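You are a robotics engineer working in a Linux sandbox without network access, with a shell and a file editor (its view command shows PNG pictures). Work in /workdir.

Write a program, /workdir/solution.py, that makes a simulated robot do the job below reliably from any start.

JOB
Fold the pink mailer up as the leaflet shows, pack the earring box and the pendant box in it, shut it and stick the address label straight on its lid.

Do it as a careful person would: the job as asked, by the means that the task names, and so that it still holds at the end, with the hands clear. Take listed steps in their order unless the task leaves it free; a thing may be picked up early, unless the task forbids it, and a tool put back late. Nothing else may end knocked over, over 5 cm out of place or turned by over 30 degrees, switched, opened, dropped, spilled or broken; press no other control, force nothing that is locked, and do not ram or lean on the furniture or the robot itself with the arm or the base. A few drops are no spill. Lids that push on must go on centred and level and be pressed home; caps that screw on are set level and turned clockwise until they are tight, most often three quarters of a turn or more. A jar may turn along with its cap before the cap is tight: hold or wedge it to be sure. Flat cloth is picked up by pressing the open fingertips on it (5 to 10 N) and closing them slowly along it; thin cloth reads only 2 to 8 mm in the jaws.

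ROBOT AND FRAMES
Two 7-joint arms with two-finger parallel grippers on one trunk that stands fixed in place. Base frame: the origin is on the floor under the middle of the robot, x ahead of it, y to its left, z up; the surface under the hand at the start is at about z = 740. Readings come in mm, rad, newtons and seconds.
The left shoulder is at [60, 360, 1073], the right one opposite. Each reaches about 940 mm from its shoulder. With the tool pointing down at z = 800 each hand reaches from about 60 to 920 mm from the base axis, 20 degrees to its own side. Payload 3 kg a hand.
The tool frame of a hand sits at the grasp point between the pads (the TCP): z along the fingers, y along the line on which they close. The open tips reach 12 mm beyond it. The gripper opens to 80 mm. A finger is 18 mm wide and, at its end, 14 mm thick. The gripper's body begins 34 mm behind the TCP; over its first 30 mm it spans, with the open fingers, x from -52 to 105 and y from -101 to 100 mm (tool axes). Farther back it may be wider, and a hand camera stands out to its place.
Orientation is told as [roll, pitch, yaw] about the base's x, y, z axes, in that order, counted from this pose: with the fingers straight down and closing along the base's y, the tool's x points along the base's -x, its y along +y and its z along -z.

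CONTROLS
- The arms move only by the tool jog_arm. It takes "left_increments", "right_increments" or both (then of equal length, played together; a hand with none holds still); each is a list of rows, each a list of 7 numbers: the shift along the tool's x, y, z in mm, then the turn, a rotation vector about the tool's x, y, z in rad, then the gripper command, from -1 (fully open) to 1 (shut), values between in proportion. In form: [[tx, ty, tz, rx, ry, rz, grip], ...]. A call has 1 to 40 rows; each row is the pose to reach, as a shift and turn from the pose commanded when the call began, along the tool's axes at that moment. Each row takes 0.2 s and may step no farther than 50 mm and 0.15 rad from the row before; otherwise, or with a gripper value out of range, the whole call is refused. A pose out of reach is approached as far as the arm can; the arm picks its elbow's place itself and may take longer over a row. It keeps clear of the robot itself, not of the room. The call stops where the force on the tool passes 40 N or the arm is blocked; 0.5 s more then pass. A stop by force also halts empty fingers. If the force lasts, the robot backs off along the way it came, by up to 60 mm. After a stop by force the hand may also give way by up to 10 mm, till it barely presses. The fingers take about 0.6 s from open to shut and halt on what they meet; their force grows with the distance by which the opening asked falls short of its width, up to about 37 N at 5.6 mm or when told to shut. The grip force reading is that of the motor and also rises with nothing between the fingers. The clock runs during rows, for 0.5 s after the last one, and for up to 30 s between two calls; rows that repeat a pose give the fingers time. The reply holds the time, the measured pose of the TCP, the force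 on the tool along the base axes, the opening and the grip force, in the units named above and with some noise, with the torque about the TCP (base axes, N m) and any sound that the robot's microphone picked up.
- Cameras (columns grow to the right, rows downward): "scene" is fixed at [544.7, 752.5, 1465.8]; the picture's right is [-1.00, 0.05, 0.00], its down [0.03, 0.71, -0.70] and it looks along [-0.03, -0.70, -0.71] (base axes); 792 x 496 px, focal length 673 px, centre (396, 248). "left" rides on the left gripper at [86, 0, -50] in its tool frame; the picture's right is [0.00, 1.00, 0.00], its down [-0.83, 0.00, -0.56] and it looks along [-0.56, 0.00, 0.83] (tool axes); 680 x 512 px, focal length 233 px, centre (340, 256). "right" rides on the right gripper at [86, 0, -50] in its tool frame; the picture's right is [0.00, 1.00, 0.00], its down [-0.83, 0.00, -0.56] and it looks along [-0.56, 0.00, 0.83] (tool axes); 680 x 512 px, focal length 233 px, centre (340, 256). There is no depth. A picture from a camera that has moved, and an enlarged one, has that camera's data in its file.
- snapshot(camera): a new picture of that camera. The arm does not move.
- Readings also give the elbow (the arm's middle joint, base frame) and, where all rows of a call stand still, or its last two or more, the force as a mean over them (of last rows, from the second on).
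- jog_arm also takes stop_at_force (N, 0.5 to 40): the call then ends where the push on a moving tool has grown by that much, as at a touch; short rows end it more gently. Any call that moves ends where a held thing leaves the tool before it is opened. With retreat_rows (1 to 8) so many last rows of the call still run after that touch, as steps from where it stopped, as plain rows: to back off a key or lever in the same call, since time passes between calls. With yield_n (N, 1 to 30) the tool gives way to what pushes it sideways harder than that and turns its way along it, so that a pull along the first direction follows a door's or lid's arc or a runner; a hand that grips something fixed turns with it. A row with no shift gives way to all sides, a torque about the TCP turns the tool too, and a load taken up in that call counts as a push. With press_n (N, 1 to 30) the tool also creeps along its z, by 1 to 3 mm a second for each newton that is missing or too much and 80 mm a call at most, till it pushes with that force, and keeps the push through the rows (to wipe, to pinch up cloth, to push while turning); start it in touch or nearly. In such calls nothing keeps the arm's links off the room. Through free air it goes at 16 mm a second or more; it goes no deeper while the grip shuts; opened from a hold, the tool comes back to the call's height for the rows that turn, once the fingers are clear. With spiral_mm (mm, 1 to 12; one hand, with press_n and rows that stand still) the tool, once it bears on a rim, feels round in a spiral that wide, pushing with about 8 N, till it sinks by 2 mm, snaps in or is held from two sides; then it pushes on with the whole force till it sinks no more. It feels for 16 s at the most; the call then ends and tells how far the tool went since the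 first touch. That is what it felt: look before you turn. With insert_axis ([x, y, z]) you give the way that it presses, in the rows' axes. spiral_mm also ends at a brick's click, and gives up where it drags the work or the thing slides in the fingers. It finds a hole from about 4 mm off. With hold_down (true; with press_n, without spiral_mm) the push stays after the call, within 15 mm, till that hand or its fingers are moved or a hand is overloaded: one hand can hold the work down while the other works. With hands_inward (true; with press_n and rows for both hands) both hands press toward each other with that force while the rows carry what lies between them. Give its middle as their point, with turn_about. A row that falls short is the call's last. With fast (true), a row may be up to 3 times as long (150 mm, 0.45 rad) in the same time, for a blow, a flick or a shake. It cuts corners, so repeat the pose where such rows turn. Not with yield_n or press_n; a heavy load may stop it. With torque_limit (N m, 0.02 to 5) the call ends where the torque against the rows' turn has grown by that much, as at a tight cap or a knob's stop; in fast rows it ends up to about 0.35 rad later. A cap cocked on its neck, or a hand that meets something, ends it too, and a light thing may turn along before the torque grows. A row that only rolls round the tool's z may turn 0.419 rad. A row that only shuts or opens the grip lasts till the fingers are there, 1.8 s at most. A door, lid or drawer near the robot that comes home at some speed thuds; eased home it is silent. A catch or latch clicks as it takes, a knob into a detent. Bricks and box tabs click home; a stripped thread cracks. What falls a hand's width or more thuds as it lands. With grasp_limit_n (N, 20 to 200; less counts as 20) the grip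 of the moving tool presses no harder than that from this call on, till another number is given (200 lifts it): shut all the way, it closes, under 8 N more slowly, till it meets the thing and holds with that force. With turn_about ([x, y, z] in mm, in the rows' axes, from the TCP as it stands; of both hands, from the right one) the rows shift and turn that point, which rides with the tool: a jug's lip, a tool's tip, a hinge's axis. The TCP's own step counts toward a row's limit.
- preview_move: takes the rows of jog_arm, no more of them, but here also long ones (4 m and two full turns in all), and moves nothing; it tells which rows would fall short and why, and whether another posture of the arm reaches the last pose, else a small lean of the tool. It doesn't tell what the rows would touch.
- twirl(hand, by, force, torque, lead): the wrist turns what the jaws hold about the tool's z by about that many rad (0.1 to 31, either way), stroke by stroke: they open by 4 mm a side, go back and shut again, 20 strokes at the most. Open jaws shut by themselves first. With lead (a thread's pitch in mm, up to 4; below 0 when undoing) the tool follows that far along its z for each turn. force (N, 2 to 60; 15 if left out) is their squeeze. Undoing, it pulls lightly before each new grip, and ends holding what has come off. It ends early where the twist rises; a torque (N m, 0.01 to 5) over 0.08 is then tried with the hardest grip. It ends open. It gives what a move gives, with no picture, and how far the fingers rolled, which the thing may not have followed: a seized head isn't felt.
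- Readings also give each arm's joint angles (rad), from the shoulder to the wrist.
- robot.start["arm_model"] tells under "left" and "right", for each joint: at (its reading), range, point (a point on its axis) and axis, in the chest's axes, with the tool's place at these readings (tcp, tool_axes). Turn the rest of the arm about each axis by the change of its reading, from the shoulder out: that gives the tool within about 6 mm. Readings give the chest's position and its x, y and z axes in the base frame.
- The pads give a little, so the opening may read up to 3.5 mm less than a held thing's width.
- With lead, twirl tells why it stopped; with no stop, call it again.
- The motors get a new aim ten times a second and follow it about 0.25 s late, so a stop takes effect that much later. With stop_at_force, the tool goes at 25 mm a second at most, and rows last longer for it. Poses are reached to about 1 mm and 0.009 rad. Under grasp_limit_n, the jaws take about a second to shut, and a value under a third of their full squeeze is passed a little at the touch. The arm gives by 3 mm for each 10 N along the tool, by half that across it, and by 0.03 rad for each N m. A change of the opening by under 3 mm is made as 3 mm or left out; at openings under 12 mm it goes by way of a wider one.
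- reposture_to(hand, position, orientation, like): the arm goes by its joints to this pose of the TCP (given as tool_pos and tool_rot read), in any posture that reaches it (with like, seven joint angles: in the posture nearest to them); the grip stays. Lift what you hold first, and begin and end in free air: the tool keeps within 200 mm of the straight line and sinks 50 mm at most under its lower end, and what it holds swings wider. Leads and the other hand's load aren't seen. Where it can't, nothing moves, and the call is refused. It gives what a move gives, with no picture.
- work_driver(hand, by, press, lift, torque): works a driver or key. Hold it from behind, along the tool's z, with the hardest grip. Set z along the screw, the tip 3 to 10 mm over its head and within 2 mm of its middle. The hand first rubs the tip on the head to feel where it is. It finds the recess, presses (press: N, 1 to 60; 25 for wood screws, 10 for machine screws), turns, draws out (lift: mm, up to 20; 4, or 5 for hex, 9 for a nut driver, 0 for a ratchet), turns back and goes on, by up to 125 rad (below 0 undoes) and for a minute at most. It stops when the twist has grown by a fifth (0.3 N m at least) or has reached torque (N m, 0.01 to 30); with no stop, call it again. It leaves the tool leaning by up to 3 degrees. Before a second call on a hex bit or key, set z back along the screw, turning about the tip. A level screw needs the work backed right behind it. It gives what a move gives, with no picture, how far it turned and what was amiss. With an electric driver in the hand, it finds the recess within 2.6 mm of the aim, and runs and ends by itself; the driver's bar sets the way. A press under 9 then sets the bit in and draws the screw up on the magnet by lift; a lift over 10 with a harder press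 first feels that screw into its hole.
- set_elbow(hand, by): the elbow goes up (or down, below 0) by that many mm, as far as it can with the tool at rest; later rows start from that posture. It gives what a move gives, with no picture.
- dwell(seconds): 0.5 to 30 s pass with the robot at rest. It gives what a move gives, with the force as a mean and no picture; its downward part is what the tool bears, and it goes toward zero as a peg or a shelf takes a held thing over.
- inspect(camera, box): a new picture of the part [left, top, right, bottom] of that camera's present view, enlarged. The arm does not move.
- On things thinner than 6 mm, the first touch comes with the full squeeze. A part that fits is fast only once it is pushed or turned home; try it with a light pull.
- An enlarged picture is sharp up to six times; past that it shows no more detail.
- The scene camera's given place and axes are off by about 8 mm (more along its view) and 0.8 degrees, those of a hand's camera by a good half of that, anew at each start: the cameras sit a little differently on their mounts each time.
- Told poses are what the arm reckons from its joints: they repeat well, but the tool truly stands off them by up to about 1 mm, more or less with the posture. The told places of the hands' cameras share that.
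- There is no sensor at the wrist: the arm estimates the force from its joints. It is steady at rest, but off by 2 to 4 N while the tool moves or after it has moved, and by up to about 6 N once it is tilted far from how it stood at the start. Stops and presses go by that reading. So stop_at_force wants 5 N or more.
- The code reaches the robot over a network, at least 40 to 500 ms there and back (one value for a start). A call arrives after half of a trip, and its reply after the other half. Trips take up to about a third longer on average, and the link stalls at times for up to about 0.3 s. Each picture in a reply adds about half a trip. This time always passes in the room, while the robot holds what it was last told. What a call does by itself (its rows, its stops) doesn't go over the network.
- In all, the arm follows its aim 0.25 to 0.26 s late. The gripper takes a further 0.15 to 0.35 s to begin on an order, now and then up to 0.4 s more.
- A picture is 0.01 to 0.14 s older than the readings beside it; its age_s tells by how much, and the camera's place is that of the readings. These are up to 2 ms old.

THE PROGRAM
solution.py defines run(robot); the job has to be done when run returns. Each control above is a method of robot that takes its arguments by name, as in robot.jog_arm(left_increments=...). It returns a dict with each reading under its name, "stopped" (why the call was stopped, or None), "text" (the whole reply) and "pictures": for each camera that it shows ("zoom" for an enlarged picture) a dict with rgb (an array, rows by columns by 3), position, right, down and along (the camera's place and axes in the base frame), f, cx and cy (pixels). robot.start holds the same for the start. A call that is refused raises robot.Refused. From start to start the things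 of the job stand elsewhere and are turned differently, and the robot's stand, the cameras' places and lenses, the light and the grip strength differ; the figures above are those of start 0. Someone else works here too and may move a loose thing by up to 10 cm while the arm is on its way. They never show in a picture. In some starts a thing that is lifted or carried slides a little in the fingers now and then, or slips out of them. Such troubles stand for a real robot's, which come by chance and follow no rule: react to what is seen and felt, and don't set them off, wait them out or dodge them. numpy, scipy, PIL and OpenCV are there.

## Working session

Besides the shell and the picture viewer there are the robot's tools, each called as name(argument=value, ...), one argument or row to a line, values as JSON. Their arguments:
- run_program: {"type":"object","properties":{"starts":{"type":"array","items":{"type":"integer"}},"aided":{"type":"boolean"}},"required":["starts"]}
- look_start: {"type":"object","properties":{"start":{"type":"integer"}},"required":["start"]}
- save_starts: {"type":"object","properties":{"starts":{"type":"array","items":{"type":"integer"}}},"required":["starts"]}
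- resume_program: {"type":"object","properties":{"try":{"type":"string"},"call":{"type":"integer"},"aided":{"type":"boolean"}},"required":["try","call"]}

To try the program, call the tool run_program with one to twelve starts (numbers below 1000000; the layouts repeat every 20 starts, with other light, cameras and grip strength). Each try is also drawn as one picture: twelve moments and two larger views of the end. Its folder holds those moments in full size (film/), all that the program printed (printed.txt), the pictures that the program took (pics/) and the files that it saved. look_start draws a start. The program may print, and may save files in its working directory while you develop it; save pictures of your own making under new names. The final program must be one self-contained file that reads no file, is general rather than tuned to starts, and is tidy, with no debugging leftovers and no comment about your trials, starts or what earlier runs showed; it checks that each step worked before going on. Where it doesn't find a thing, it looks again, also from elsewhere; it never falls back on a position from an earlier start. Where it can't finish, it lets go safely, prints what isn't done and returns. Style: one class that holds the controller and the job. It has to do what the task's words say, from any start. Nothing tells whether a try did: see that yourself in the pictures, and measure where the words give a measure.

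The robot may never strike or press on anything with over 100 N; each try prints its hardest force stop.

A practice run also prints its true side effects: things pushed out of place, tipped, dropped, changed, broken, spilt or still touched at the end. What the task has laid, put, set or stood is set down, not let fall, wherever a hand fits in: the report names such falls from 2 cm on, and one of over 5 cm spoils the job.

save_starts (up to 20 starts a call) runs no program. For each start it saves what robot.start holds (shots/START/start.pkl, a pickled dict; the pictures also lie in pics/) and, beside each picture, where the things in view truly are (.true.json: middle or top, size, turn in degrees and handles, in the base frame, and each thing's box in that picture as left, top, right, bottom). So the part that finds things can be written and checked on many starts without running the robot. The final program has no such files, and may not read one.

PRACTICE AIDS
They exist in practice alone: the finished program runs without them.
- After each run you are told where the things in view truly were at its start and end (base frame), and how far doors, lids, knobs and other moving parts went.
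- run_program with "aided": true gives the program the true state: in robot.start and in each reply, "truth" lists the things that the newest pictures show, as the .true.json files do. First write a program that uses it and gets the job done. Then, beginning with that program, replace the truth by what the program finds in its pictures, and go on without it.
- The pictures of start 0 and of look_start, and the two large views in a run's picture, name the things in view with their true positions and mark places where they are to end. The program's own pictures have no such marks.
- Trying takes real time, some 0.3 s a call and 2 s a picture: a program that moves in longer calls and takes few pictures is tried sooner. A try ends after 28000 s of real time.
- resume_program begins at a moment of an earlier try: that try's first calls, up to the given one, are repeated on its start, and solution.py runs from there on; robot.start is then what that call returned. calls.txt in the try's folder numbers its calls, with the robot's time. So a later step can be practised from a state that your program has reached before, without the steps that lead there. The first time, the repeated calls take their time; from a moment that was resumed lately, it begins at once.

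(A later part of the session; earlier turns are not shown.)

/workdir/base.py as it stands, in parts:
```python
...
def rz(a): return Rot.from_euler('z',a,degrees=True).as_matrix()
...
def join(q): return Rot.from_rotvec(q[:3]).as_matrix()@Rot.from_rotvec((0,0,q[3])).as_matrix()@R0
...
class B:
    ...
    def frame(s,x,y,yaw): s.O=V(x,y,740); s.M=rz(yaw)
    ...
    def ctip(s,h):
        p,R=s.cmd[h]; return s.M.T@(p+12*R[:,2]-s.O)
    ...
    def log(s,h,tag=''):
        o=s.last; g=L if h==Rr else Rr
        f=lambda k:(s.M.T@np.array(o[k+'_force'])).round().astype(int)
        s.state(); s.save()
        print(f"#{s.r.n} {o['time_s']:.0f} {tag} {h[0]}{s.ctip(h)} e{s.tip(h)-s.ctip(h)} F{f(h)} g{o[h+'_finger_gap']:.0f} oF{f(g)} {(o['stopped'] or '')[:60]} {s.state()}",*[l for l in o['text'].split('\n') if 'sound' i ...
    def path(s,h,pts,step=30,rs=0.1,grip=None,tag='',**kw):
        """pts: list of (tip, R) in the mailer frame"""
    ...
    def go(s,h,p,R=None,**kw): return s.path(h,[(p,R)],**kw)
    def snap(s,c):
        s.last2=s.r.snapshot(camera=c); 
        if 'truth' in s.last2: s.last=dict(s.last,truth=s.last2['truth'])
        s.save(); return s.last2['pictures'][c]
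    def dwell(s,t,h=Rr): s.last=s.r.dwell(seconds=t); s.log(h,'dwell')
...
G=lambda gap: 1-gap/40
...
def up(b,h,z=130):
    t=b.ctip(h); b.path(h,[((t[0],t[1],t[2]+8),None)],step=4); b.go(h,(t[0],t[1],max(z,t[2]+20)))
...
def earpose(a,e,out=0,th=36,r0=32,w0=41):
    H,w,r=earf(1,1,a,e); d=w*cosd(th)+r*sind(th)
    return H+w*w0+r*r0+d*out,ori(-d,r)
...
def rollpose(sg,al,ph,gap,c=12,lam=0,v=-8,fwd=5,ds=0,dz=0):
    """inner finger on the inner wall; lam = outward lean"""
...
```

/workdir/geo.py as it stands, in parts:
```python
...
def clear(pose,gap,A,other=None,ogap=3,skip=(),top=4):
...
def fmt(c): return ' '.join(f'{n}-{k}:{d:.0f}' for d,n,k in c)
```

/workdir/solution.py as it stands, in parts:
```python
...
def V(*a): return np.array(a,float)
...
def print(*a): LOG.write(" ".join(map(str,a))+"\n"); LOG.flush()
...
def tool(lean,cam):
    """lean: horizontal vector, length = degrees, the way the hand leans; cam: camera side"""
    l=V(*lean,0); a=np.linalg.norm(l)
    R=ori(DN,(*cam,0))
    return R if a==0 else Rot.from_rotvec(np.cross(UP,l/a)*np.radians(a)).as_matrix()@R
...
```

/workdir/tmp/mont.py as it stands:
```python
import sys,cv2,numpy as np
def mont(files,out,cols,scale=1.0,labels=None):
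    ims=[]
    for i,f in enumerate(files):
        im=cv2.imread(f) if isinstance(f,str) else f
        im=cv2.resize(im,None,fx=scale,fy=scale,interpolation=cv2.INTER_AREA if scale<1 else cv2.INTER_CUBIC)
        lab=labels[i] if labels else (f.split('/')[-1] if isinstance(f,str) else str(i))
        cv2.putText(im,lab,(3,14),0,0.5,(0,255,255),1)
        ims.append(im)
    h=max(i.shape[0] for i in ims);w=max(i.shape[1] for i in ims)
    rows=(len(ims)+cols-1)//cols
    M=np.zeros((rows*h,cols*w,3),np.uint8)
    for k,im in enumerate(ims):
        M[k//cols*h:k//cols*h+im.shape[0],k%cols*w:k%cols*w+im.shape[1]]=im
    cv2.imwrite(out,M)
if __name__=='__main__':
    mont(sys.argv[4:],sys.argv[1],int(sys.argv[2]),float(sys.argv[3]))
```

```bash
cd /workdir && grep -n '^#1[23][0-9]' runs/033_start17/log.txt | cut -c1-200; sed -n '/def run0/,$p' runs/033_start17/solution.py
cat > /tmp/k.py <<'E'
from geo import *
H=(V(115,26,-4),tool((0,4),(0,-1)))
for al,ph,gap in [(0,28,70),(20,35,70),(45,45,70),(70,55,70),(90,65,70),(90,90,70),(90,110,60),(90,130,45),(90,150,30),(90,180,10)]:
    p,R,g=rollpose(-1,al,ph,gap,v=-12,fwd=6)
    A=dict(fw=84,lfe=80,rfe=80,lbe=85,rbe=80,low=al,lwt=ph/2,liw=ph/2)
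    print(al,ph,p,fmt(clear((p,R),gap,A,H,80,skip=(),top=6)))
E
./k
```

```text
32:#120 229  l[-108.4   83.    56.3] e[-0.   0.5 -0.1] F[ 0 -2  1] g0 oF[ 3 -5 20]  M=[407.0, -7.0, 742.0],-92.0,0 lbe=85 lfe=73 rbe=75 rfe=73
33:#121 230  l[-108.4   83.    90. ] e[ 0.6 -0.  -0.2] F[-2 -3  1] g0 oF[ 3 -5 19]  M=[407.0, -7.0, 742.0],-92.0,0 lbe=85 lfe=73 rbe=75 rfe=73
34:#123 231  l[-229.3   -0.    70.5] e[ 0.3 -0.9 -0.2] F[2 0 0] g0 oF[ 3 -5 21]  M=[407.0, -7.0, 742.0],-92.0,0 fw=84 rbe=75 rfe=73
35:#124 232  l[-229.3   -0.     5.5] e[ 0.1 -0.3  0.1] F[1 0 1] g0 oF[ 3 -6 21]  M=[407.0, -7.0, 742.0],-92.0,0 fw=84 rbe=75 rfe=73
36:#125 234  l[-229.3   -0.    -0. ] e[0.4 0.3 0.8] F[-1 -1  4] g0 oF[ 2 -5 20]  M=[407.0, -7.0, 742.0],-92.0,0 fw=84 rbe=75 rfe=73
37:#126 235 catch l[-221.3   -0.    -0. ] e[-1.6  0.1  0.8] F[-7 -2  7] g0 oF[ 3 -5 20]  M=[407.0, -7.0, 742.0],-92.0,0 fw=84 lfe=73 rbe=75 rfe=73
39:#127 237 lift l[-219.9   -0.    17.2] e[-1.5 -0.2 -0.9] F[-6 -4  0] g0 oF[ 3 -4 20]  M=[407.0, -7.0, 742.0],-92.0,0 fw=84 lfe=73 liw=4 low=2 lwt=5 rbe=75 rfe=73
40:#129 239 lift l[-208.9   -0.    41. ] e[-1.5 -0.4 -1. ] F[-5 -1  1] g0 oF[ 3 -4 20]  M=[407.0, -7.0, 742.0],-92.0,0 fw=84 lfe=73 liw=17 lwt=21 rbe=75 rfe=73
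41:#131 241 lift l[-188.     0.    58.5] e[-0.9 -0.   0.3] F[-3 -2  3] g0 oF[ 3 -4 20]  M=[407.0, -7.0, 742.0],-92.0,0 lbe=85 lfe=73 liw=27 lwt=37 rbe=75 rfe=73
42:#133 247 dwell l[-188.     0.    58.5] e[-0.8  0.1  0.4] F[-3 -2  3] g0 oF[ 3 -4 20]  M=[407.0, -7.0, 742.0],-92.0,0 lbe=85 lfe=73 liw=27 lwt=37 rbe=75 rfe=73
43:#134 249  l[-233.     0.    68.5] e[ 0.5 -0.5 -0.5] F[ 3 -2  0] g0 oF[ 3 -4 19]  M=[407.0, -7.0, 742.0],-92.0,0 fw=84 liw=11 lwt=17 rbe=75 rfe=73
44:#135 250  l[-233.     0.    76.5] e[ 0.3 -0.4 -0.3] F[-1 -1  0] g0 oF[ 3 -4 20]  M=[407.0, -7.0, 742.0],-92.0,0 fw=84 liw=11 lwt=17 rbe=75 rfe=73
45:#136 250  l[-233.    0.  100.] e[ 0.5 -0.1 -0.2] F[ 1 -1 -1] g0 oF[ 2 -3 19]  M=[407.0, -7.0, 742.0],-92.0,0 fw=84 liw=11 lwt=17 rbe=75 rfe=73
46:#137 250  l[-233.    0.  100.] e[ 0.5 -0.1 -0.2] F[ 1 -1 -1] g0 oF[ 2 -3 19]  M=[407.0, -7.0, 742.0],-92.0,0 fw=84 liw=11 lwt=17 rbe=75 rfe=73
def run0(robot):
    b=B(robot); retrue(b,Rr)
    b.go(Rr,(150,85,100))
    pt=lift(b,Rr,(80,83),(1,0),51,(0,-1),130,split=15,hi=70,relief=1); b.dwell(6,Rr)
    b.path(Rr,[pt(a) for a in range(125,64,-6)]); up(b,Rr); b.snap(Rr); up(b,L); b.go(L,(-150,60,130)); retrue(b,Rr)
    hold(b,Rr,(115,26),tool((0,4),(0,-1)),grip=-1,z=-4.5,hi=100)
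    pt=lift(b,L,(-80,83),(-1,0),51,(0,-1),145,split=15,hi=70,relief=1); b.dwell(6,L)
    b.path(L,[pt(a) for a in range(140,69,-6)]); up(b,L,90); b.snap(L)
    pt=lift(b,L,(-147.3,0),(-1,0),63,(0,-1),66,hi=70,relief=3,split=7); b.dwell(5,L)
    b.go(L,b.ctip(L)+V(-45,0,10),step=8); up(b,L,100); b.snap(L); b.log(L); b.snap('scene')

def run(robot):
    try: run0(robot)
    except Abort: pass
0 28 [-252.74  -12.     17.73] f2-liw:-1 k2-liw:12 body-liw:29 k1-table:45 k2-table:45 black-liw:53
20 35 [-229.99  -12.     62.32] f2-liw:-0 k2-liw:12 body-liw:29 f2-lwt:48 black-liw:54 f2-low:55
45 45 [-179.2   -12.     98.32] f2-liw:-0 k2-liw:13 body-liw:30 f2-lwt:45 f2-low:51 black-liw:55
70 55 [-125.97  -12.    106.12] f2-liw:0 k2-liw:17 body-liw:34 f2-lwt:40 f2-lfe:44 f2-low:47
90 65 [-85.98 -12.    90.47] f2-liw:0 k2-liw:22 body-other body:26 f2-lwt:34 body-liw:39 f2-low:40
90 90 [-79.76 -12.    69.63] f2-liw:0 body-other body:10 k2-liw:28 f1-lfe:29 f1-low:31 f1-lwt:31
90 110 [-75.52 -12.    57.18] f2-liw:1 body-other body:8 f1-lfe:16 f1-lwt:21 f1-low:21 k2-liw:26
90 130 [-72.8  -12.    45.84] f2-liw:1 f1-lfe:5 body-other body:8 f1-low:11 f1-lwt:11 k1-low:14
90 150 [-73.48 -12.    36.86] f1-lfe:-2 f2-liw:1 f1-low:4 k1-low:4 k1-lwt:4 k1-lfe:5
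90 180 [-79.8  -12.    29.89] f1-lfe:-5 k1-lfe:-2 f2-liw:0 k2-liw:0 k2-lwt:0 f1-low:0
```

```bash
cd /workdir && cat > /tmp/x.py <<'E'
def rollpath(sg,keys,**kw):
    out=[]
    for a,b in zip(keys,keys[1:]):
        n=int(np.ceil(max(abs(b[0]-a[0])*2+abs(b[1]-a[1]),abs(b[2]-a[2]))/7))
        for k in range(1,n+1):
            al,ph,gap=V(*a)+(V(*b)-V(*a))*k/n; out.append(rollpose(sg,al,ph,gap,**kw))
    return out
def run(robot):
    b=B(robot); kw=dict(v=-12,fwd=6)
    p,R,g=rollpose(-1,0,28,70,ds=8,**kw)
    b.go(L,p+V(0,0,70),R,grip=g); b.go(L,p); b.go(L,rollpose(-1,0,28,70,**kw)[0],step=2,tag='touch')
    K=[(0,28,70),(20,35,70),(45,45,70),(70,55,70),(90,65,70),(90,90,70),(90,110,60),(90,130,45),(90,150,30)]
    for i in range(len(K)-1):
        b.path(L,rollpath(-1,K[i:i+2],**kw),tag=str(K[i+1])); b.snap(L); b.snap(Rr); b.log(L)
    b.dwell(6,L)
    b.path(L,rollpath(-1,K[::-1][:6],**kw)); up(b,L,170); b.snap(L); b.snap(Rr); b.log(L); b.snap('scene')
E
./mk 33 137
```

```text
(no output)
```

resume_program(
  try="033_start17",
  call=137,
  aided=true,
)

```text
start 17: the program ran to its end; ended at 284 s after 34 calls; force stops 0; side effects: order box is still touched; order box right inner is still touched; picture: runs/035_start17/film.png
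truly, at the start (base frame, mm): pink mailer middle [478.0, -8.0, 741.0], turned -93.0 degrees; earring box middle [499.0, 317.0, 760.0], turned -87.0 degrees; pink mailer inside top [482.0, -8.0, 743.0], turned -93.0 degrees; pendant box middle [609.0, 323.0, 760.0], turned -87.0 degrees; address label middle [530.0, -325.0, 815.0], turned -87.0 degrees; order board middle [559.0, 320.0, 745.0], turned -87.0 degrees; label feeder middle [573.0, -323.0, 777.0], turned -87.0 degrees; pink mailer right lid wing middle [642.0, -110.0, 741.0], turned to 0.0 degrees (shut 90.0, open 0.0); pink mailer right back ear middle [557.0, -115.0, 741.0], turned to 0.0 degrees (shut 90.0, open 0.0); pink mailer left inner wall middle [486.0, 173.0, 741.0], turned to 0.0 degrees (shut 90.0, open 0.0); pink mailer right inner wall middle [470.0, -189.0, 741.0], turned to 0.0 degrees (shut 90.0, open 0.0); pink mailer right wall top middle [472.0, -156.0, 741.0], turned to 0.0 degrees (shut 90.0, open 0.0); pink mailer right outer wall middle [473.0, -122.0, 741.0], turned to -0.0 degrees (shut 90.0, open 0.0); pink mailer lid middle [645.0, -15.0, 741.0], turned to -0.0 degrees (shut 90.0, open 0.0); pink mailer left wall top middle [485.0, 140.0, 741.0], turned to 0.0 degrees (shut 90.0, open 0.0); pink mailer back wall middle [563.0, -12.0, 741.0], turned to -0.0 degrees (shut 90.0, open 0.0)
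truly, at the end (base frame, mm): pink mailer middle [407.0, -7.0, 742.0], turned -92.0 degrees; earring box middle [499.0, 317.0, 760.0], turned -87.0 degrees; pink mailer inside top [411.0, -7.0, 743.0], turned -92.0 degrees; pendant box middle [609.0, 323.0, 760.0], turned -87.0 degrees; address label middle [530.0, -325.0, 815.0], turned -87.0 degrees; pink mailer right outer wall middle [404.0, -121.0, 742.0], turned to -0.0 degrees (shut 90.0, open 0.0); pink mailer right wall top middle [403.0, -155.0, 741.0], turned to -0.2 degrees (shut 90.0, open 0.0); pink mailer right back ear middle [488.0, -96.0, 765.0], turned to 75.3 degrees (shut 90.0, open 0.0); pink mailer right front ear middle [367.0, -93.0, 775.0], turned to 73.1 degrees (shut 90.0, open 0.0); pink mailer right inner wall middle [401.0, -188.0, 741.0], turned to 0.2 degrees (shut 90.0, open 0.0); pink mailer left inner wall middle [411.0, 95.0, 816.0], turned to 49.6 degrees (shut 90.0, open 0.0); pink mailer back wall middle [492.0, -10.0, 741.0], turned to 0.0 degrees (shut 90.0, open 0.0); pink mailer left wall top middle [411.0, 116.0, 792.0], turned to 34.5 degrees (shut 90.0, open 0.0); pink mailer right lid wing middle [572.0, -107.0, 742.0], turned to 0.4 degrees (shut 90.0, open 0.0); pink mailer front wall middle [347.0, -5.0, 771.0], turned to 78.2 degrees (shut 90.0, open 0.0); pink mailer left front ear middle [373.0, 79.0, 775.0], turned to 76.7 degrees (shut 90.0, open 0.0)
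truly, parts that move: pink mailer right lid wing turns from 90 (shut) to 0 (open) degrees: 0 at the start, 0 to 0.4 on the way, 0.4 at the end; pink mailer right back ear turns from 90 (shut) to 0 (open) degrees: 0 at the start, 0 to 75.3 on the way, 75.3 at the end; pink mailer left inner wall turns from 90 (shut) to 0 (open) degrees: 0 at the start, 0 to 86 on the way, 49.6 at the end; pink mailer right inner wall turns from 90 (shut) to 0 (open) degrees: 0 at the start, 0 to 0.2 on the way, 0.2 at the end; pink mailer right wall top turns from 90 (shut) to 0 (open) degrees: 0 at the start, -0.2 to 0 on the way, -0.2 at the end; pink mailer right outer wall turns from 90 (shut) to 0 (open) degrees: -0 at the start, -0 to -0 on the way, -0 at the end; pink mailer lid turns from 90 (shut) to 0 (open) degrees: -0 at the start, -0 to -0 on the way, -0 at the end; pink mailer left wall top turns from 90 (shut) to 0 (open) degrees: 0 at the start, 0 to 68.6 on the way, 34.5 at the end
```

```bash
cd /workdir && ./lg 200
```

```text
/workdir/runs/035_start17/
#138 252 l[-260.7 -12. 87.7] e[ 0.7 0.1 -0.1] F[ 1 -1 0] g70 oF[ 2 -3 19] M=407,-7,742,-92,0 fw=84 liw=11 lwt=17 rbe=75 rfe=73
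#139 253 l[-260.7 -12. 17.7] e[ 0.5 -0. 0.1] F[ 1 -2 2] g70 oF[ 2 -4 20] M=407,-7,742,-92,0 fw=84 liw=11 lwt=17 rbe=75 rfe=73
#140 255 touch l[-252.7 -12. 17.7] e[-1.3 0.2 0.5] F[-3 -1 3] g69 oF[ 2 -3 19] M=407,-7,742,-92,0 fw=84 liw=12 lwt=17 rbe=75 rfe=73
#141 257 (20, 35, 70) l[-230. -12. 62.3] e[-0.2 -0.3 -0.5] F[ 0 -1 0] g70 oF[ 2 -3 19] M=407,-7,742,-92,0 fw=84 liw=19 low=11 lwt=29 rbe=75 rfe=73
#143 257 l[-230. -12. 62.3] e[-0.2 -0.3 -0.5] F[ 0 -1 0] g70 oF[ 2 -3 19] M=407,-7,742,-92,0 fw=84 liw=19 low=11 lwt=29 rbe=75 rfe=73
#144 259 (45, 45, 70) l[-179.2 -12. 98.3] e[-0.1 0.1 -0.6] F[-1 -1 0] g70 oF[ 2 -3 20] M=407,-7,742,-92,0 lfe=74 liw=25 low=34 lwt=38 rbe=75 rfe=73
#146 259 l[-179.2 -12. 98.3] e[-0.1 0.1 -0.6] F[-1 -1 0] g70 oF[ 2 -3 20] M=407,-7,742,-92,0 lfe=74 liw=25 low=34 lwt=38 rbe=75 rfe=73
#147 262 (70, 55, 70) l[-126. -12. 106.1] e[ 0.1 -0.1 0.2] F[-1 1 4] g70 oF[ 2 -3 19] M=407,-7,742,-92,0 lbe=85 lfe=81 liw=26 low=62 lwt=41 rbe=75 rfe=73
#149 262 l[-126. -12. 106.1] e[ 0.1 -0.1 0.2] F[-1 1 4] g70 oF[ 2 -3 19] M=407,-7,742,-92,0 lbe=85 lfe=81 liw=26 low=62 lwt=41 rbe=75 rfe=73
#150 264 (90, 65, 70) l[-86. -12. 90.5] e[ 0.3 0.2 -0.2] F[-3 -3 2] g70 oF[ 2 -3 20] M=407,-7,742,-92,0 fw=77 lbe=85 lfe=88 liw=26 low=83 lwt=48 rbe=75 rfe=73
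#152 264 l[-86. -12. 90.5] e[ 0.3 0.2 -0.2] F[-3 -3 2] g70 oF[ 2 -3 20] M=407,-7,742,-92,0 fw=77 lbe=85 lfe=88 liw=26 low=83 lwt=48 rbe=75 rfe=73
#153 266 (90, 90, 70) l[-79.8 -12. 69.6] e[ 0.2 0.1 -0.2] F[1 0 2] g70 oF[ 2 -2 19] M=407,-7,742,-92,0 fw=77 lbe=85 lfe=88 liw=26 low=83 lwt=69 rbe=75 rfe=73
#155 266 l[-79.8 -12. 69.6] e[ 0.2 0.1 -0.2] F[1 0 2] g70 oF[ 2 -2 19] M=407,-7,742,-92,0 fw=77 lbe=85 lfe=88 liw=26 low=83 lwt=69 rbe=75 rfe=73
#156 267 (90, 110, 60) l[-75.5 -12. 57.2] e[ 0.8 -0.1 0.7] F[0 1 4] g60 oF[ 1 -2 18] M=407,-7,741,-92,0 fw=77 lbe=85 lfe=91 liw=44 low=85 lwt=66 rbe=75 rfe=73
#158 267 l[-75.5 -12. 57.2] e[ 0.8 -0.1 0.7] F[0 1 4] g60 oF[ 1 -2 18] M=407,-7,741,-92,0 fw=77 lbe=85 lfe=91 liw=44 low=85 lwt=66 rbe=75 rfe=73
#159 268 (90, 130, 45) l[-72.8 -12. 45.8] e[ 0.5 -0.2 0.3] F[-1 -2 3] g44 oF[ 2 -2 19] M=407,-7,742,-92,0 fw=78 lbe=85 lfe=88 liw=70 low=87 lwt=59 rbe=75 rfe=73
#161 268 l[-72.8 -12. 45.8] e[ 0.5 -0.2 0.3] F[-1 -2 3] g44 oF[ 2 -2 19] M=407,-7,742,-92,0 fw=78 lbe=85 lfe=88 liw=70 low=87 lwt=60 rbe=75 rfe=73
#162 270 (90, 150, 30) l[-73.5 -12. 36.9] e[ 0.3 -0.3 0.1] F[ 1 -3 2] g30 oF[ 2 -2 19] M=407,-7,742,-92,0 fw=78 lbe=85 lfe=89 liw=86 low=88 lwt=63 rbe=75 rfe=73
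#164 270 l[-73.5 -12. 36.9] e[ 0.3 -0.3 0.1] F[ 1 -3 2] g30 oF[ 2 -2 19] M=407,-7,742,-92,0 fw=78 lbe=85 lfe=89 liw=86 low=88 lwt=63 rbe=75 rfe=73
#165 277 dwell l[-73.5 -12. 36.9] e[ 0.1 -0.2 0. ] F[ 1 -3 2] g30 oF[ 2 -2 19] M=407,-7,742,-92,0 fw=78 lbe=85 lfe=89 liw=86 low=88 lwt=63 rbe=75 rfe=73
#166 282 l[-126. -12. 106.1] e[ 0.3 -0.3 -0.7] F[-1 -2 2] g70 oF[ 2 -2 19] M=407,-7,742,-92,0 lbe=85 lfe=77 liw=50 low=50 lwt=34 rbe=75 rfe=73
#167 283 l[-126. -12. 114.1] e[-0.2 -0.3 -0.7] F[-1 -2 -1] g70 oF[ 2 -3 20] M=407,-7,742,-92,0 lfe=77 liw=50 low=50 lwt=34 rbe=75 rfe=73
#168 284 l[-126. -12. 170.] e[ 0.4 -0.9 -0.9] F[0 0 0] g70 oF[ 2 -2 18] M=407,-7,742,-92,0 fw=78 lfe=77 liw=50 lwt=34 rbe=75 rfe=73
#170 284 l[-126. -12. 170.] e[ 0.4 -0.9 -0.9] F[0 0 0] g70 oF[ 2 -2 18] M=407,-7,742,-92,0 fw=78 lfe=77 liw=50 lwt=34 rbe=75 rfe=73
```

```bash
cd /workdir && ls runs/035_start17/pics | grep png | tr '\n' ' '; cd runs/035_start17/pics; python3 /workdir/tmp/mont.py /workdir/tmp/m.png 3 0.7 $(ls *.png | sed -n '5,8p;15,20p' | head -9)
```

```text
174_left.png 179_left.png 180_right.png 182_left.png 183_right.png 185_left.png 186_right.png 189_left.png 190_right.png 192_left.png 193_right.png 195_left.png 196_right.png 198_left.png 199_right.png 201_left.png 202_right.png 208_left.png 209_right.png 210_scene.png 
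```

View /workdir/tmp/m.png

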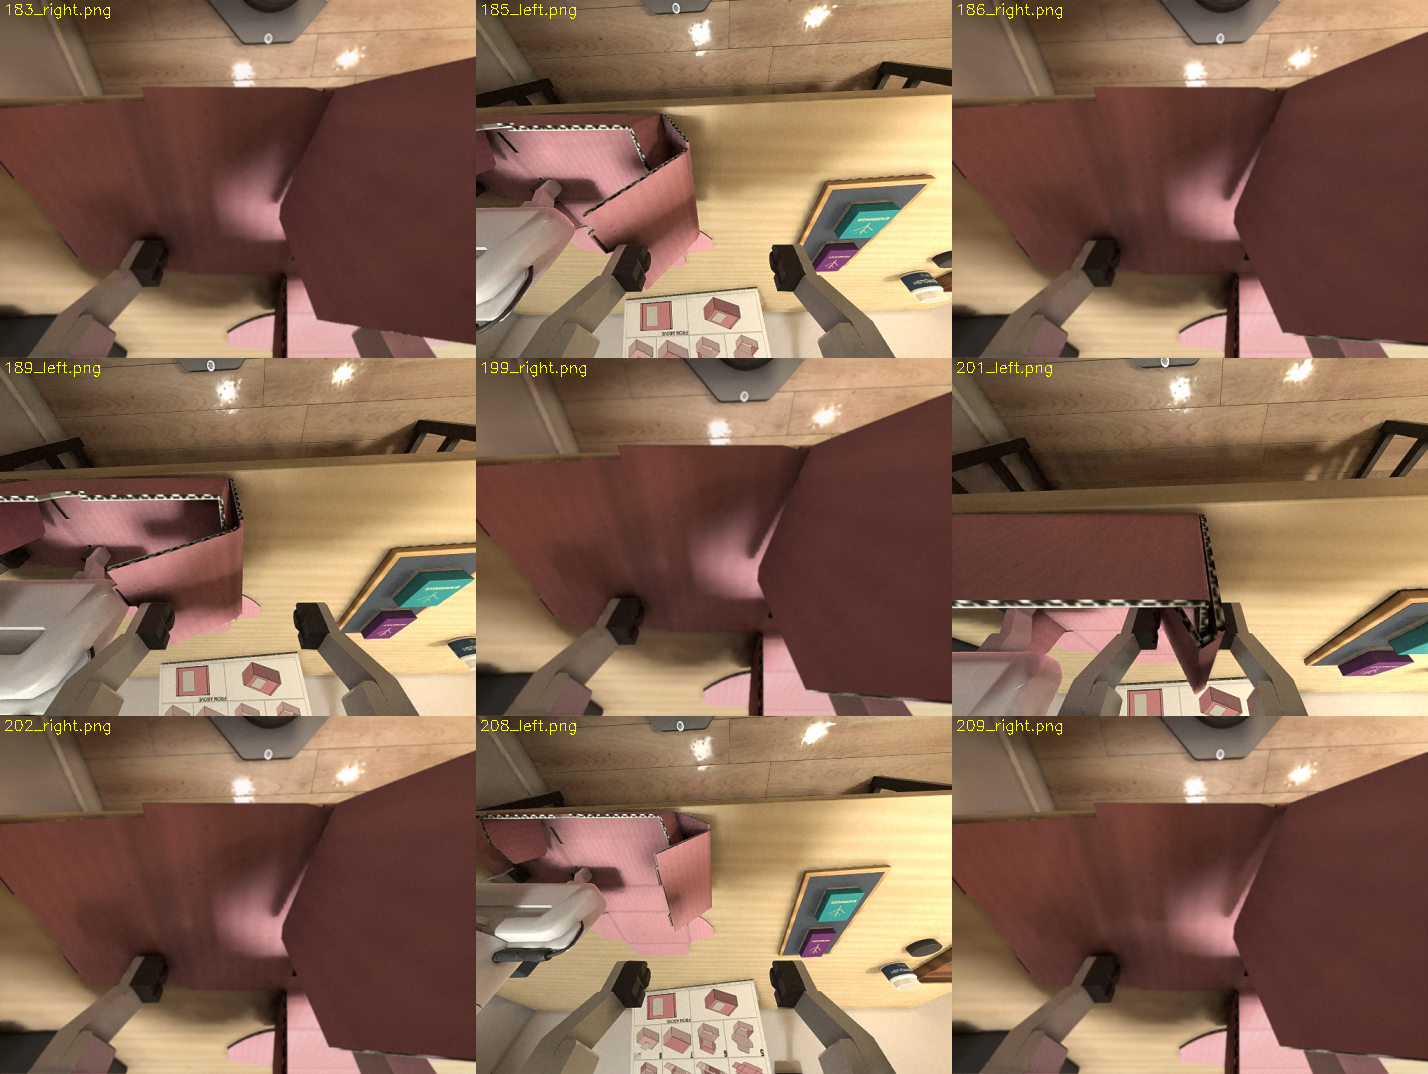

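```bash
cd /workdir && cat >> base.py <<'E'
def rollpath(sg,keys,**kw):
    out=[]
    for a,b in zip(keys,keys[1:]):
        n=int(np.ceil(max(abs(b[0]-a[0])*2+abs(b[1]-a[1]),abs(b[2]-a[2]))/7))
        for k in range(1,n+1):
            al,ph,gap=V(*a)+(V(*b)-V(*a))*k/n; out.append(rollpose(sg,al,ph,gap,**kw))
    return out
E
cat > /tmp/k.py <<'E'
from geo import *
for th,r0,w0 in ((28,34,42),(28,36,38),(32,34,40)):
  print('th',th,r0,w0)
  for a,e in [(0,80),(30,80),(60,62),(75,55),(90,55),(90,45),(90,65)]:
    A=dict(fw=84,lfe=80,rfe=80,lbe=85,rbe=e,bw=a,low=50,lwt=34,liw=50)
    H=earpose(a,e,th=th,r0=r0,w0=w0)
    print(a,e,H[0],fmt(clear(H,3,A,skip=('rbe',),top=5)))
H=earpose(90,55,th=28,r0=34,w0=42)
for lam in (0,10):
  for al,ph,gap in [(70,60,70),(90,65,70),(90,90,70),(90,110,60),(90,130,45),(90,150,30),(90,180,10)]:
    p,R,g=rollpose(-1,al,ph,gap,v=-12,fwd=6,lam=lam)
    A=dict(fw=88,lfe=90,rfe=80,lbe=90,rbe=55,bw=90,low=al,lwt=ph/2,liw=ph/2)
    print(lam,al,ph,p,fmt(clear((p,R),gap,A,H,3,skip=('liw','low','lwt','lfe'),top=6)))
E
./k
```

```text
th 28 34 42
0 80 [85.9  96.4  34.98] black-rlw:10 black-table:13 black-l:14 body-table:20 f1-bw:25
30 80 [85.9  74.03 51.5 ] black-rlw:10 black-l:14 f1-bw:25 f2-bw:25 body-rlw:30
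60 62 [95.96 49.4  52.88] black-rlw:3 black-l:16 body-rlw:19 f1-bw:25 f2-bw:25
75 55 [99.5  38.37 49.28] black-rlw:1 body-rlw:16 black-l:17 k2-rlw:25 f1-bw:25
90 55 [99.5  26.55 43.5 ] black-rlw:1 body-fw:10 k1-rfe:10 body-rfe:11 f1-rfe:15
90 45 [104.04  30.36  43.5 ] black-rlw:-2 body-fw:10 body-rfe:11 body-rlw:11 k1-rfe:16
90 65 [94.37 23.59 43.5 ] black-rlw:4 f1-rfe:11 body-fw:11 k1-rfe:12 body-rfe:14
th 28 36 38
0 80 [86.25 92.4  36.95] black-rlw:12 black-table:15 black-l:16 body-table:22 f1-bw:27
30 80 [86.25 69.58 51.2 ] black-rlw:12 black-l:16 f1-bw:27 f2-bw:27 body-rbe:31
60 62 [96.9  45.87 50.3 ] black-rlw:5 black-l:18 body-rlw:23 f1-bw:27 f2-bw:27
75 55 [100.65  35.75  45.84] black-rlw:2 black-l:19 body-rlw:19 f1-bw:27 f2-bw:27
90 55 [100.65  24.91  39.5 ] black-rlw:2 body-fw:6 k1-rfe:6 body-rfe:7 f1-rfe:14
90 45 [105.46  28.94  39.5 ] black-rlw:-2 body-fw:6 body-rfe:7 k1-rfe:14 body-rlw:15
90 65 [95.21 21.77 39.5 ] black-rlw:6 body-fw:7 k1-rfe:7 f1-rfe:8 body-rfe:9
th 32 34 40
0 80 [85.9  94.4  34.98] black-rlw:15 black-table:18 black-l:19 body-table:24 f1-bw:25
30 80 [85.9 72.3 50.5] black-rlw:15 black-l:19 f1-bw:25 f2-bw:25 f1-l:31
60 62 [95.96 48.4  51.15] black-rlw:7 black-l:21 body-rlw:23 f1-bw:25 f2-bw:25
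75 55 [99.5  37.85 47.35] black-rlw:4 body-rlw:20 black-l:22 f1-bw:25 f2-bw:25
90 55 [99.5  26.55 41.5 ] black-rlw:4 body-fw:5 body-rfe:6 k1-rfe:7 f1-rfe:14
90 45 [104.04  30.36  41.5 ] black-rlw:1 body-fw:5 body-rfe:6 k1-rfe:14 body-rlw:16
90 65 [94.37 23.59 41.5 ] body-fw:6 k1-rfe:8 body-rfe:9 black-rlw:9 f1-rfe:9
0 70 60 [-122.32  -12.    103.66] black-llw:22 body-liw:35 black-l:36 black-tf:40 body-llw:49 body-l:49
0 90 65 [-85.98 -12.    90.47] body-other body:19 black-llw:19 black-l:19 black-tf:21 wrist-tf:33 body-liw:39
0 90 90 [-79.76 -12.    69.63] body-other body:5 black-l:19 black-llw:19 black-tf:23 wrist-tf:29 f2-fw:35
0 90 110 [-75.52 -12.    57.18] body-other body:-3 black-llw:19 black-l:19 black-tf:26 f1-lbe:27 wrist-tf:28
0 90 130 [-72.8  -12.    45.84] body-other body:-5 f1-lbe:16 black-l:19 black-llw:19 body-liw:23 body-lwt:23
0 90 150 [-73.48 -12.    36.86] body-other body:-4 f1-lbe:10 body-liw:15 body-lwt:15 body-low:16 body-lfe:18
0 90 180 [-79.8  -12.    29.89] body-other body:-0 f1-lbe:7 f2-lbe:8 body-lwt:9 body-liw:9 body-low:9
10 70 60 [-121.57  -12.     95.15] black-llw:21 body-liw:36 black-l:45 body-llw:49 body-l:49 body-tf:49
10 90 65 [-85.24 -12.    81.96] black-llw:19 black-l:20 black-tf:25 body-other body:29 wrist-tf:38 body-liw:41
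10 90 90 [-79.23 -12.    63.55] body-other body:16 black-llw:19 black-l:19 black-tf:26 f2-fw:35 f1-lbe:35
10 90 110 [-75.06 -12.    51.97] body-other body:8 black-l:19 black-llw:19 f1-lbe:24 body-liw:27 body-lwt:27
10 90 130 [-72.46 -12.    41.93] body-other body:2 f1-lbe:15 body-liw:18 body-lwt:18 black-llw:19 black-l:19
10 90 150 [-73.25 -12.    34.26] body-other body:2 f1-lbe:10 body-lwt:12 body-liw:12 body-low:13 body-lfe:15
10 90 180 [-79.72 -12.    29.02] k2-lwt:-6 k2-liw:-6 f1-lbe:7 f2-lbe:7 body-other body:8 body-lwt:9
```

```bash
cd /workdir && cat > /tmp/k.py <<'E'
from geo import *
for e,th in ((58,28),(65,26),(50,32)):
 H=earpose(88,e,th=th,r0=36,w0=42)
 print(e,th,fmt(clear(H,3,dict(fw=88,lfe=90,rfe=80,lbe=90,rbe=e,bw=88),skip=('rbe',))))
 for v,fwd in ((-28,12),(-12,6),(-4,0),(4,8),(10,14)):
  r=[]
  for al,ph,gap in [(90,90,80),(90,110,70),(90,130,56),(90,150,36),(90,180,10)]:
    p,R,g=rollpose(-1,al,ph,gap,v=v,fwd=fwd,lam=0)
    A=dict(fw=88,lfe=90,rfe=80,lbe=90,rbe=e,bw=88,low=al,lwt=ph/2,liw=ph/2)
    c=[x for x in clear((p,R),gap,A,H,3,skip=('liw','low','lwt','lfe','lbe'),top=12) if x[1][0]!='k']
    r.append(fmt(c[:2]))
  print('  ',v,fwd,' | '.join(r))
E
./k
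```

```text
58 28 black-rlw:3 f1-rfe:12 body-fw:14 k1-rfe:14
   -28 12 body-other body:4 f2-fw:19 | body-other body:-2 f2-fw:16 | body-other body:-4 f2-fw:14 | body-other body:-4 body-liw:14 | body-other body:-3 body-fw:7
   -12 6 body-other body:4 black-llw:24 | body-other body:-3 black-llw:23 | body-other body:-4 body-liw:23 | body-other body:-5 body-liw:15 | body-other body:-3 body-lwt:9
   -4 0 black-l:9 black-llw:9 | body-other body:3 black-llw:9 | body-other body:-0 black-l:8 | body-other body:-0 black-l:8 | body-other body:1 black-llw:8
   4 8 black-l:10 black-llw:10 | body-other body:3 black-llw:9 | body-other body:1 black-l:9 | body-other body:-2 black-l:9 | body-other body:-0 black-llw:8
   10 14 black-llw:11 black-l:11 | body-other body:4 black-l:10 | body-other body:0 black-llw:10 | body-other body:-2 black-l:10 | body-other body:-2 body-low:7
65 26 black-rlw:4 f1-rfe:11 body-fw:15 black-l:15
   -28 12 body-other body:-5 f2-fw:19 | body-other body:-10 f2-fw:16 | body-other body:-12 f2-fw:14 | body-other body:-13 body-liw:14 | body-other body:-11 body-fw:7
   -12 6 body-other body:-5 black-llw:24 | body-other body:-11 black-llw:23 | body-other body:-12 body-liw:23 | body-other body:-13 body-liw:15 | body-other body:-10 body-lwt:9
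   -4 0 body-other body:-2 black-l:9 | body-other body:-9 black-llw:9 | body-other body:-10 black-l:8 | body-other body:-9 black-l:8 | body-other body:-8 black-llw:8
   4 8 body-other body:-2 black-l:10 | body-other body:-8 black-llw:9 | body-other body:-9 black-l:9 | body-other body:-11 black-l:9 | body-other body:-11 black-llw:8
   10 14 body-other body:-1 black-llw:11 | body-other body:-7 black-l:10 | body-other body:-10 black-llw:10 | body-other body:-12 black-l:10 | body-other body:-10 body-low:7
50 32 black-rlw:4 body-fw:11 body-rfe:12 k1-rfe:15
   -28 12 f2-fw:19 body-other body:19 | body-other body:11 f2-fw:16 | body-other body:7 f2-fw:14 | body-other body:6 body-liw:14 | body-fw:7 body-low:8
   -12 6 body-other body:20 black-llw:24 | body-other body:10 black-llw:23 | body-other body:8 body-liw:23 | body-other body:6 body-liw:15 | body-other body:9 body-lwt:9
   -4 0 black-l:9 black-llw:9 | black-llw:9 black-l:9 | black-l:8 black-llw:8 | black-l:8 black-llw:8 | black-llw:8 black-l:8
   4 8 black-l:10 black-llw:10 | black-llw:9 black-l:9 | black-l:9 black-llw:9 | black-l:9 black-llw:9 | black-llw:8 black-l:8
   10 14 black-llw:11 black-l:11 | black-l:10 black-llw:10 | black-llw:10 black-l:10 | black-l:10 black-llw:10 | body-low:7 body-lwt:7
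```

```bash
cd /workdir && cat >> base.py <<'E'
def slide(b,h,poses,x,y,yaw,**kw):
    """poses in the moving mailer frame while that frame goes to x,y,yaw"""
    O0,M0=b.O.copy(),b.M.copy(); a0=np.degrees(np.arctan2(M0[1,0],M0[0,0])); pts=[]
    for i,(p,R,*g) in enumerate(poses):
        k=(i+1)/len(poses); O=O0+(V(x,y,740)-O0)*k; M=rz(a0+(yaw-a0)*k)
        pts.append((M0.T@(O+M@V(*p)-O0),M0.T@M@R,*g))
    b.path(h,pts,**kw); b.frame(x,y,yaw)
E
cat > /tmp/x.py <<'E'
def run(robot):
    b=B(robot); up(b,Rr); b.go(L,(-260,-40,180))
    e=b.ang['rbe']; ep=lambda a,e,out=0: earpose(a,e,out,th=32,r0=36,w0=42)
    b.path(Rr,[((160,120,130),None),ep(0,e,60)],grip=G(30)); b.path(Rr,[ep(0,e)],step=12); b.path(Rr,[ep(0,e)]*2,grip=1,tag='pinch')
    b.snap(Rr)
    P=lambda A:[ep(a,np.interp(a,[0,30,72,90],[e,e,48,48])) for a in A]
    slide(b,Rr,P(np.linspace(2,45,22)),500,30,-82,tag='raise'); b.snap(L); b.log(Rr)
    b.path(Rr,P(np.linspace(47,70,9)),tag='raise'); b.snap(L); b.log(Rr)
    b.path(Rr,P(np.linspace(72,88,8)),tag='raise'); b.snap(L); b.snap('scene'); b.log(Rr)
    kw=dict(v=-10,fwd=6)
    p,R,g=rollpose(-1,55,85,80,**kw)
    b.go(L,p+V(-10,0,50),R,grip=g); b.snap(L); b.go(L,p+V(-5,0,12)); 
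    K=[(50,80,80),(70,80,80),(88,90,80),(90,110,70),(90,130,54),(90,150,34),(90,165,22),(90,180,10)]
    for i in range(len(K)-1):
        b.path(L,rollpath(-1,K[i:i+2],**kw),tag=str(K[i+1])); b.snap(L); b.log(L)
    b.path(L,[(b.ctip(L),None)]*3,grip=1,tag='squeeze'); b.snap(L); b.snap(Rr); b.log(L)
    b.path(L,[(b.ctip(L),None)]*3,grip=G(30),tag='open'); up(b,L,150); b.snap(L); b.snap('scene'); b.log(L)
E
./mk 35 170
```

```text
(no output)
```

resume_program(
  try="035_start17",
  call=170,
  aided=true,
)

```text
start 17: the program ran to its end; ended at 315 s after 29 calls; force stops 1, the hardest at 62 N; side effects: order box right back ear is still touched; order box left inner is still touched; picture: runs/036_start17/film.png
truly, at the start (base frame, mm): pink mailer middle [478.0, -8.0, 741.0], turned -93.0 degrees; earring box middle [499.0, 317.0, 760.0], turned -87.0 degrees; pink mailer inside top [482.0, -8.0, 743.0], turned -93.0 degrees; pendant box middle [609.0, 323.0, 760.0], turned -87.0 degrees; address label middle [530.0, -325.0, 815.0], turned -87.0 degrees; order board middle [559.0, 320.0, 745.0], turned -87.0 degrees; label feeder middle [573.0, -323.0, 777.0], turned -87.0 degrees; pink mailer right lid wing middle [642.0, -110.0, 741.0], turned to 0.0 degrees (shut 90.0, open 0.0); pink mailer right back ear middle [557.0, -115.0, 741.0], turned to 0.0 degrees (shut 90.0, open 0.0); pink mailer left inner wall middle [486.0, 173.0, 741.0], turned to 0.0 degrees (shut 90.0, open 0.0); pink mailer right inner wall middle [470.0, -189.0, 741.0], turned to 0.0 degrees (shut 90.0, open 0.0); pink mailer right wall top middle [472.0, -156.0, 741.0], turned to 0.0 degrees (shut 90.0, open 0.0); pink mailer right outer wall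 middle [473.0, -122.0, 741.0], turned to -0.0 degrees (shut 90.0, open 0.0); pink mailer lid middle [645.0, -15.0, 741.0], turned to -0.0 degrees (shut 90.0, open 0.0); pink mailer left wall top middle [485.0, 140.0, 741.0], turned to 0.0 degrees (shut 90.0, open 0.0); pink mailer back wall middle [563.0, -12.0, 741.0], turned to -0.0 degrees (shut 90.0, open 0.0)
truly, at the end (base frame, mm): pink mailer middle [506.0, 24.0, 742.0], turned -82.0 degrees; earring box middle [499.0, 317.0, 760.0], turned -87.0 degrees; pink mailer inside top [509.0, 24.0, 744.0], turned -82.0 degrees; pendant box middle [609.0, 323.0, 760.0], turned -87.0 degrees; address label middle [530.0, -325.0, 815.0], turned -87.0 degrees; pink mailer left inner wall middle [493.0, 116.0, 802.0], turned to -6.1 degrees (shut 90.0, open 0.0); pink mailer right back ear middle [555.0, -66.0, 773.0], turned to 49.6 degrees (shut 90.0, open 0.0); pink mailer left front ear middle [455.0, 105.0, 775.0], turned to 72.7 degrees (shut 90.0, open 0.0); pink mailer left wall top middle [489.0, 145.0, 787.0], turned to 111.5 degrees (shut 90.0, open 0.0); pink mailer left outer wall middle [492.0, 128.0, 763.0], turned to 46.3 degrees (shut 90.0, open 0.0); pink mailer right outer wall middle [520.0, -89.0, 744.0], turned to 0.5 degrees (shut 90.0, open 0.0); pink mailer right front ear middle [478.0, -67.0, 777.0], turned to 72.9 degrees (shut 90.0, open 0.0); pink mailer right wall top middle [525.0, -123.0, 745.0], turned to -0.2 degrees (shut 90.0, open 0.0); pink mailer right lid wing middle [575.0, -61.0, 857.0], turned to 0.4 degrees (shut 90.0, open 0.0); pink mailer left lid wing middle [551.0, 126.0, 855.0], turned to 0.2 degrees (shut 90.0, open 0.0); pink mailer right inner wall middle [529.0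, -156.0, 745.0], turned to 0.1 degrees (shut 90.0, open 0.0)
truly, parts that move: pink mailer right lid wing turns from 90 (shut) to 0 (open) degrees: 0 at the start, 0 to 0.4 on the way, 0.4 at the end; pink mailer right back ear turns from 90 (shut) to 0 (open) degrees: 0 at the start, 0 to 75.3 on the way, 49.6 at the end; pink mailer left inner wall turns from 90 (shut) to 0 (open) degrees: 0 at the start, -16 to 86 on the way, -6.1 at the end; pink mailer right inner wall turns from 90 (shut) to 0 (open) degrees: 0 at the start, 0 to 0.2 on the way, 0.1 at the end; pink mailer right wall top turns from 90 (shut) to 0 (open) degrees: 0 at the start, -0.2 to 0 on the way, -0.2 at the end; pink mailer right outer wall turns from 90 (shut) to 0 (open) degrees: -0 at the start, -0 to 0.6 on the way, 0.5 at the end; pink mailer lid turns from 90 (shut) to 0 (open) degrees: -0 at the start, -0.4 to -0 on the way, -0.4 at the end; pink mailer left wall top turns from 90 (shut) to 0 (open) degrees: 0 at the start, 0 to 122.1 on the way, 111.5 at the end
```

```bash
cd /workdir && ./lg 200
```

```text
/workdir/runs/036_start17/
#171 285 r[115. 26. 4.1] e[ 0.1 -0.2 0.2] F[-1 1 0] g80 oF[-1 -2 0] M=407,-7,741,-92,0 fw=78 lfe=77 liw=50 lwt=34 rbe=75 rfe=73
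#172 286 r[115. 26. 130.] e[ 0.2 -0.9 0.2] F[-1 0 -2] g80 oF[ 1 -1 0] M=407,-7,741,-92,0 fw=78 lbe=85 lfe=77 liw=50 low=50 lwt=34 rbe=75 rfe=73
#173 288 l[-260. -40. 180.] e[ 1. -0.3 -0.6] F[ 1 -2 2] g70 oF[ 0 0 -1] M=407,-7,741,-92,0 fw=78 liw=50 lwt=34 rbe=75 rfe=73
#174 291 r[ 97.2 147.3 67.1] e[-0.3 -0.1 0.7] F[ 1 1 -2] g30 oF[ 1 -1 0] M=407,-7,741,-92,0 liw=50 lwt=34 rbe=75 rfe=73
#175 293 r[89.1 96.4 36.3] e[0.2 0.5 0.4] F[ 2 1 -1] g30 oF[ 2 -2 1] M=407,-7,741,-92,0 fw=78 lbe=85 rbe=75 rfe=73
#176 294 pinch r[89.1 96.4 36.3] e[0.2 0.6 0.5] F[ 1 1 -1] g2 oF[ 2 -2 1] M=407,-7,742,-92,0 fw=78 lbe=85 rbe=75 rfe=73
#178 299 raise r[ 42.6 169.1 54.4] e[ 0.5 -0.3 0.7] F[0 0 1] g2 oF[-1 -1 0] M=501,31,742,-83,1 bw=43 fw=78 lbe=84 rbe=64 rfe=73
#179 299 r[94.9 60.9 54.4] e[ 0.4 -0.4 0.7] F[0 0 1] g2 oF[-1 -1 0] M=501,31,742,-83,1 bw=43 fw=78 lbe=84 rbe=64 rfe=73
#180 302 raise r[103.5 43.1 50.3] e[-0.1 0.1 0.9] F[1 3 2] g2 oF[-1 -1 1] M=501,32,742,-83,1 bw=68 fw=78 lbe=84 rbe=47 rfe=73
#181 302 r[103.5 43.1 50.3] e[-0.1 0.1 0.9] F[1 3 2] g2 oF[-1 -1 1] M=501,32,742,-83,1 bw=68 fw=78 lbe=84 rbe=47 rfe=73
#182 304 raise r[104.1 29.1 44.4] e[ 0.2 -0.7 0.5] F[1 1 2] g2 oF[-1 -1 3] M=501,33,742,-84,1 bw=86 fw=78 lbe=84 rbe=46 rfe=73 row=1
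#184 304 r[104.1 29.1 44.4] e[ 0.2 -0.7 0.5] F[1 1 2] g2 oF[-1 -1 3] M=501,33,742,-84,0 bw=86 fw=78 lbe=84 rbe=46 rfe=73 row=1
#185 306 l[-145.7 -10. 140.7] e[ 0.1 0.4 -0.5] F[1 0 1] g80 oF[1 1 2] M=501,32,742,-84,0 bw=86 liw=49 lwt=34 rbe=46 rfe=73 row=1
#187 307 l[-140.7 -10. 102.7] e[ 0.3 0.1 -0. ] F[1 0 1] g80 oF[1 1 2] M=501,32,742,-84,0 lfe=75 liw=50 low=47 lwt=34 rbe=46 rfe=73 row=1
#188 309 (70, 80, 80) l[-115.2 -10. 91.1] e[ 0. -0. -0.1] F[ 0 -1 1] g80 oF[2 0 2] M=502,32,742,-84,0 lbe=84 lfe=76 liw=57 low=51 lwt=40 rbe=46 rfe=73
#189 309 l[-115.2 -10. 91.1] e[ 0. -0. -0.1] F[ 0 -1 1] g80 oF[2 0 2] M=502,32,742,-84,0 lbe=84 lfe=76 liw=57 low=51 lwt=40 rbe=46 rfe=73
#190 311 (88, 90, 80) l[-87.1 -10. 71.4] e[ 0.3 0.2 -0.1] F[-1 0 2] g80 oF[1 1 1] M=502,32,742,-84,0 lbe=85 lfe=75 liw=50 low=50 lwt=35 rbe=46 rfe=73
#191 311 l[-87.1 -10. 71.4] e[ 0.3 0.2 -0.1] F[-1 0 2] g80 oF[1 1 1] M=502,32,742,-84,0 lbe=85 lfe=75 liw=50 low=50 lwt=35 rbe=46 rfe=73
#192 313 (90, 110, 70) l[-80.5 -10. 57.2] e[-0.7 0.4 0.5] F[-1 -3 5] g70 oF[2 1 1] M=502,32,741,-84,0 lbe=85 lfe=73 liw=62 low=46 lwt=53 rbe=46 rfe=73
#193 313 l[-80.5 -10. 57.2] e[-0.7 0.4 0.5] F[-1 -3 5] g70 oF[2 1 1] M=502,32,741,-84,0 lbe=85 lfe=73 liw=62 low=46 lwt=53 rbe=46 rfe=73
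#194 314 (90, 130, 54) l[-77.3 -10. 45.8] e[-3.4 0.6 7.3] F[-11 -5 24] g55 oF[7 2 2] M=504,28,742,-83,0 lbe=85 lfe=80 liw=-15 low=46 lwt=121 rbe=48 rfe=73
#195 314 l[-77.3 -10. 45.8] e[-3.4 0.6 7.3] F[-11 -5 24] g55 oF[7 2 2] M=504,28,742,-83,0 lbe=85 lfe=80 liw=-16 low=46 lwt=122 rbe=48 rfe=73
#196 315 (90, 150, 34) l[-82.3 -9.6 54.4] e[0. 0. 0.] F[-4 -6 6] g43 oF[6 1 2] stopped in row 3 (left hand): the force on the tool passed i M=505,24,742,-82,1 lbe=85 lfe=73 liw=-7 low=46 lwt=112 rbe=5
time_s: 315.1
left_tool_pos: [477.9, 109.5, 806.3]
left_tool_rot: [0.04, -0.101, 0.143]
left_force: [-6.7, 3.1, 5.8]
left_moment: [0.21, -0.05, 0.09]
left_finger_gap: 42.8
left_finger_force: 2.3
left_joint angles: [0.014, 0.394, 0.461, 2.416, -0.728, 0.4, 1.262]
left_elbow: [249.0, 321.1, 1336.1]
right_tool_pos: [542.2, -79.4, 796.6]
right_tool_rot: [0.028, -0.536, 0.833]
right_force: [1.7, -5.7, 1.5]
right_moment: [0.15, 0.31, -0.1]
right_finger_gap: 2.0
right_finger_force: 44.8
right_joint angles: [-0.063, 0.632, 0.557, 2.417, 0.138, -0.304, -0.656]
right_elbow: [305.2, -332.0, 1287.0]
left 
```

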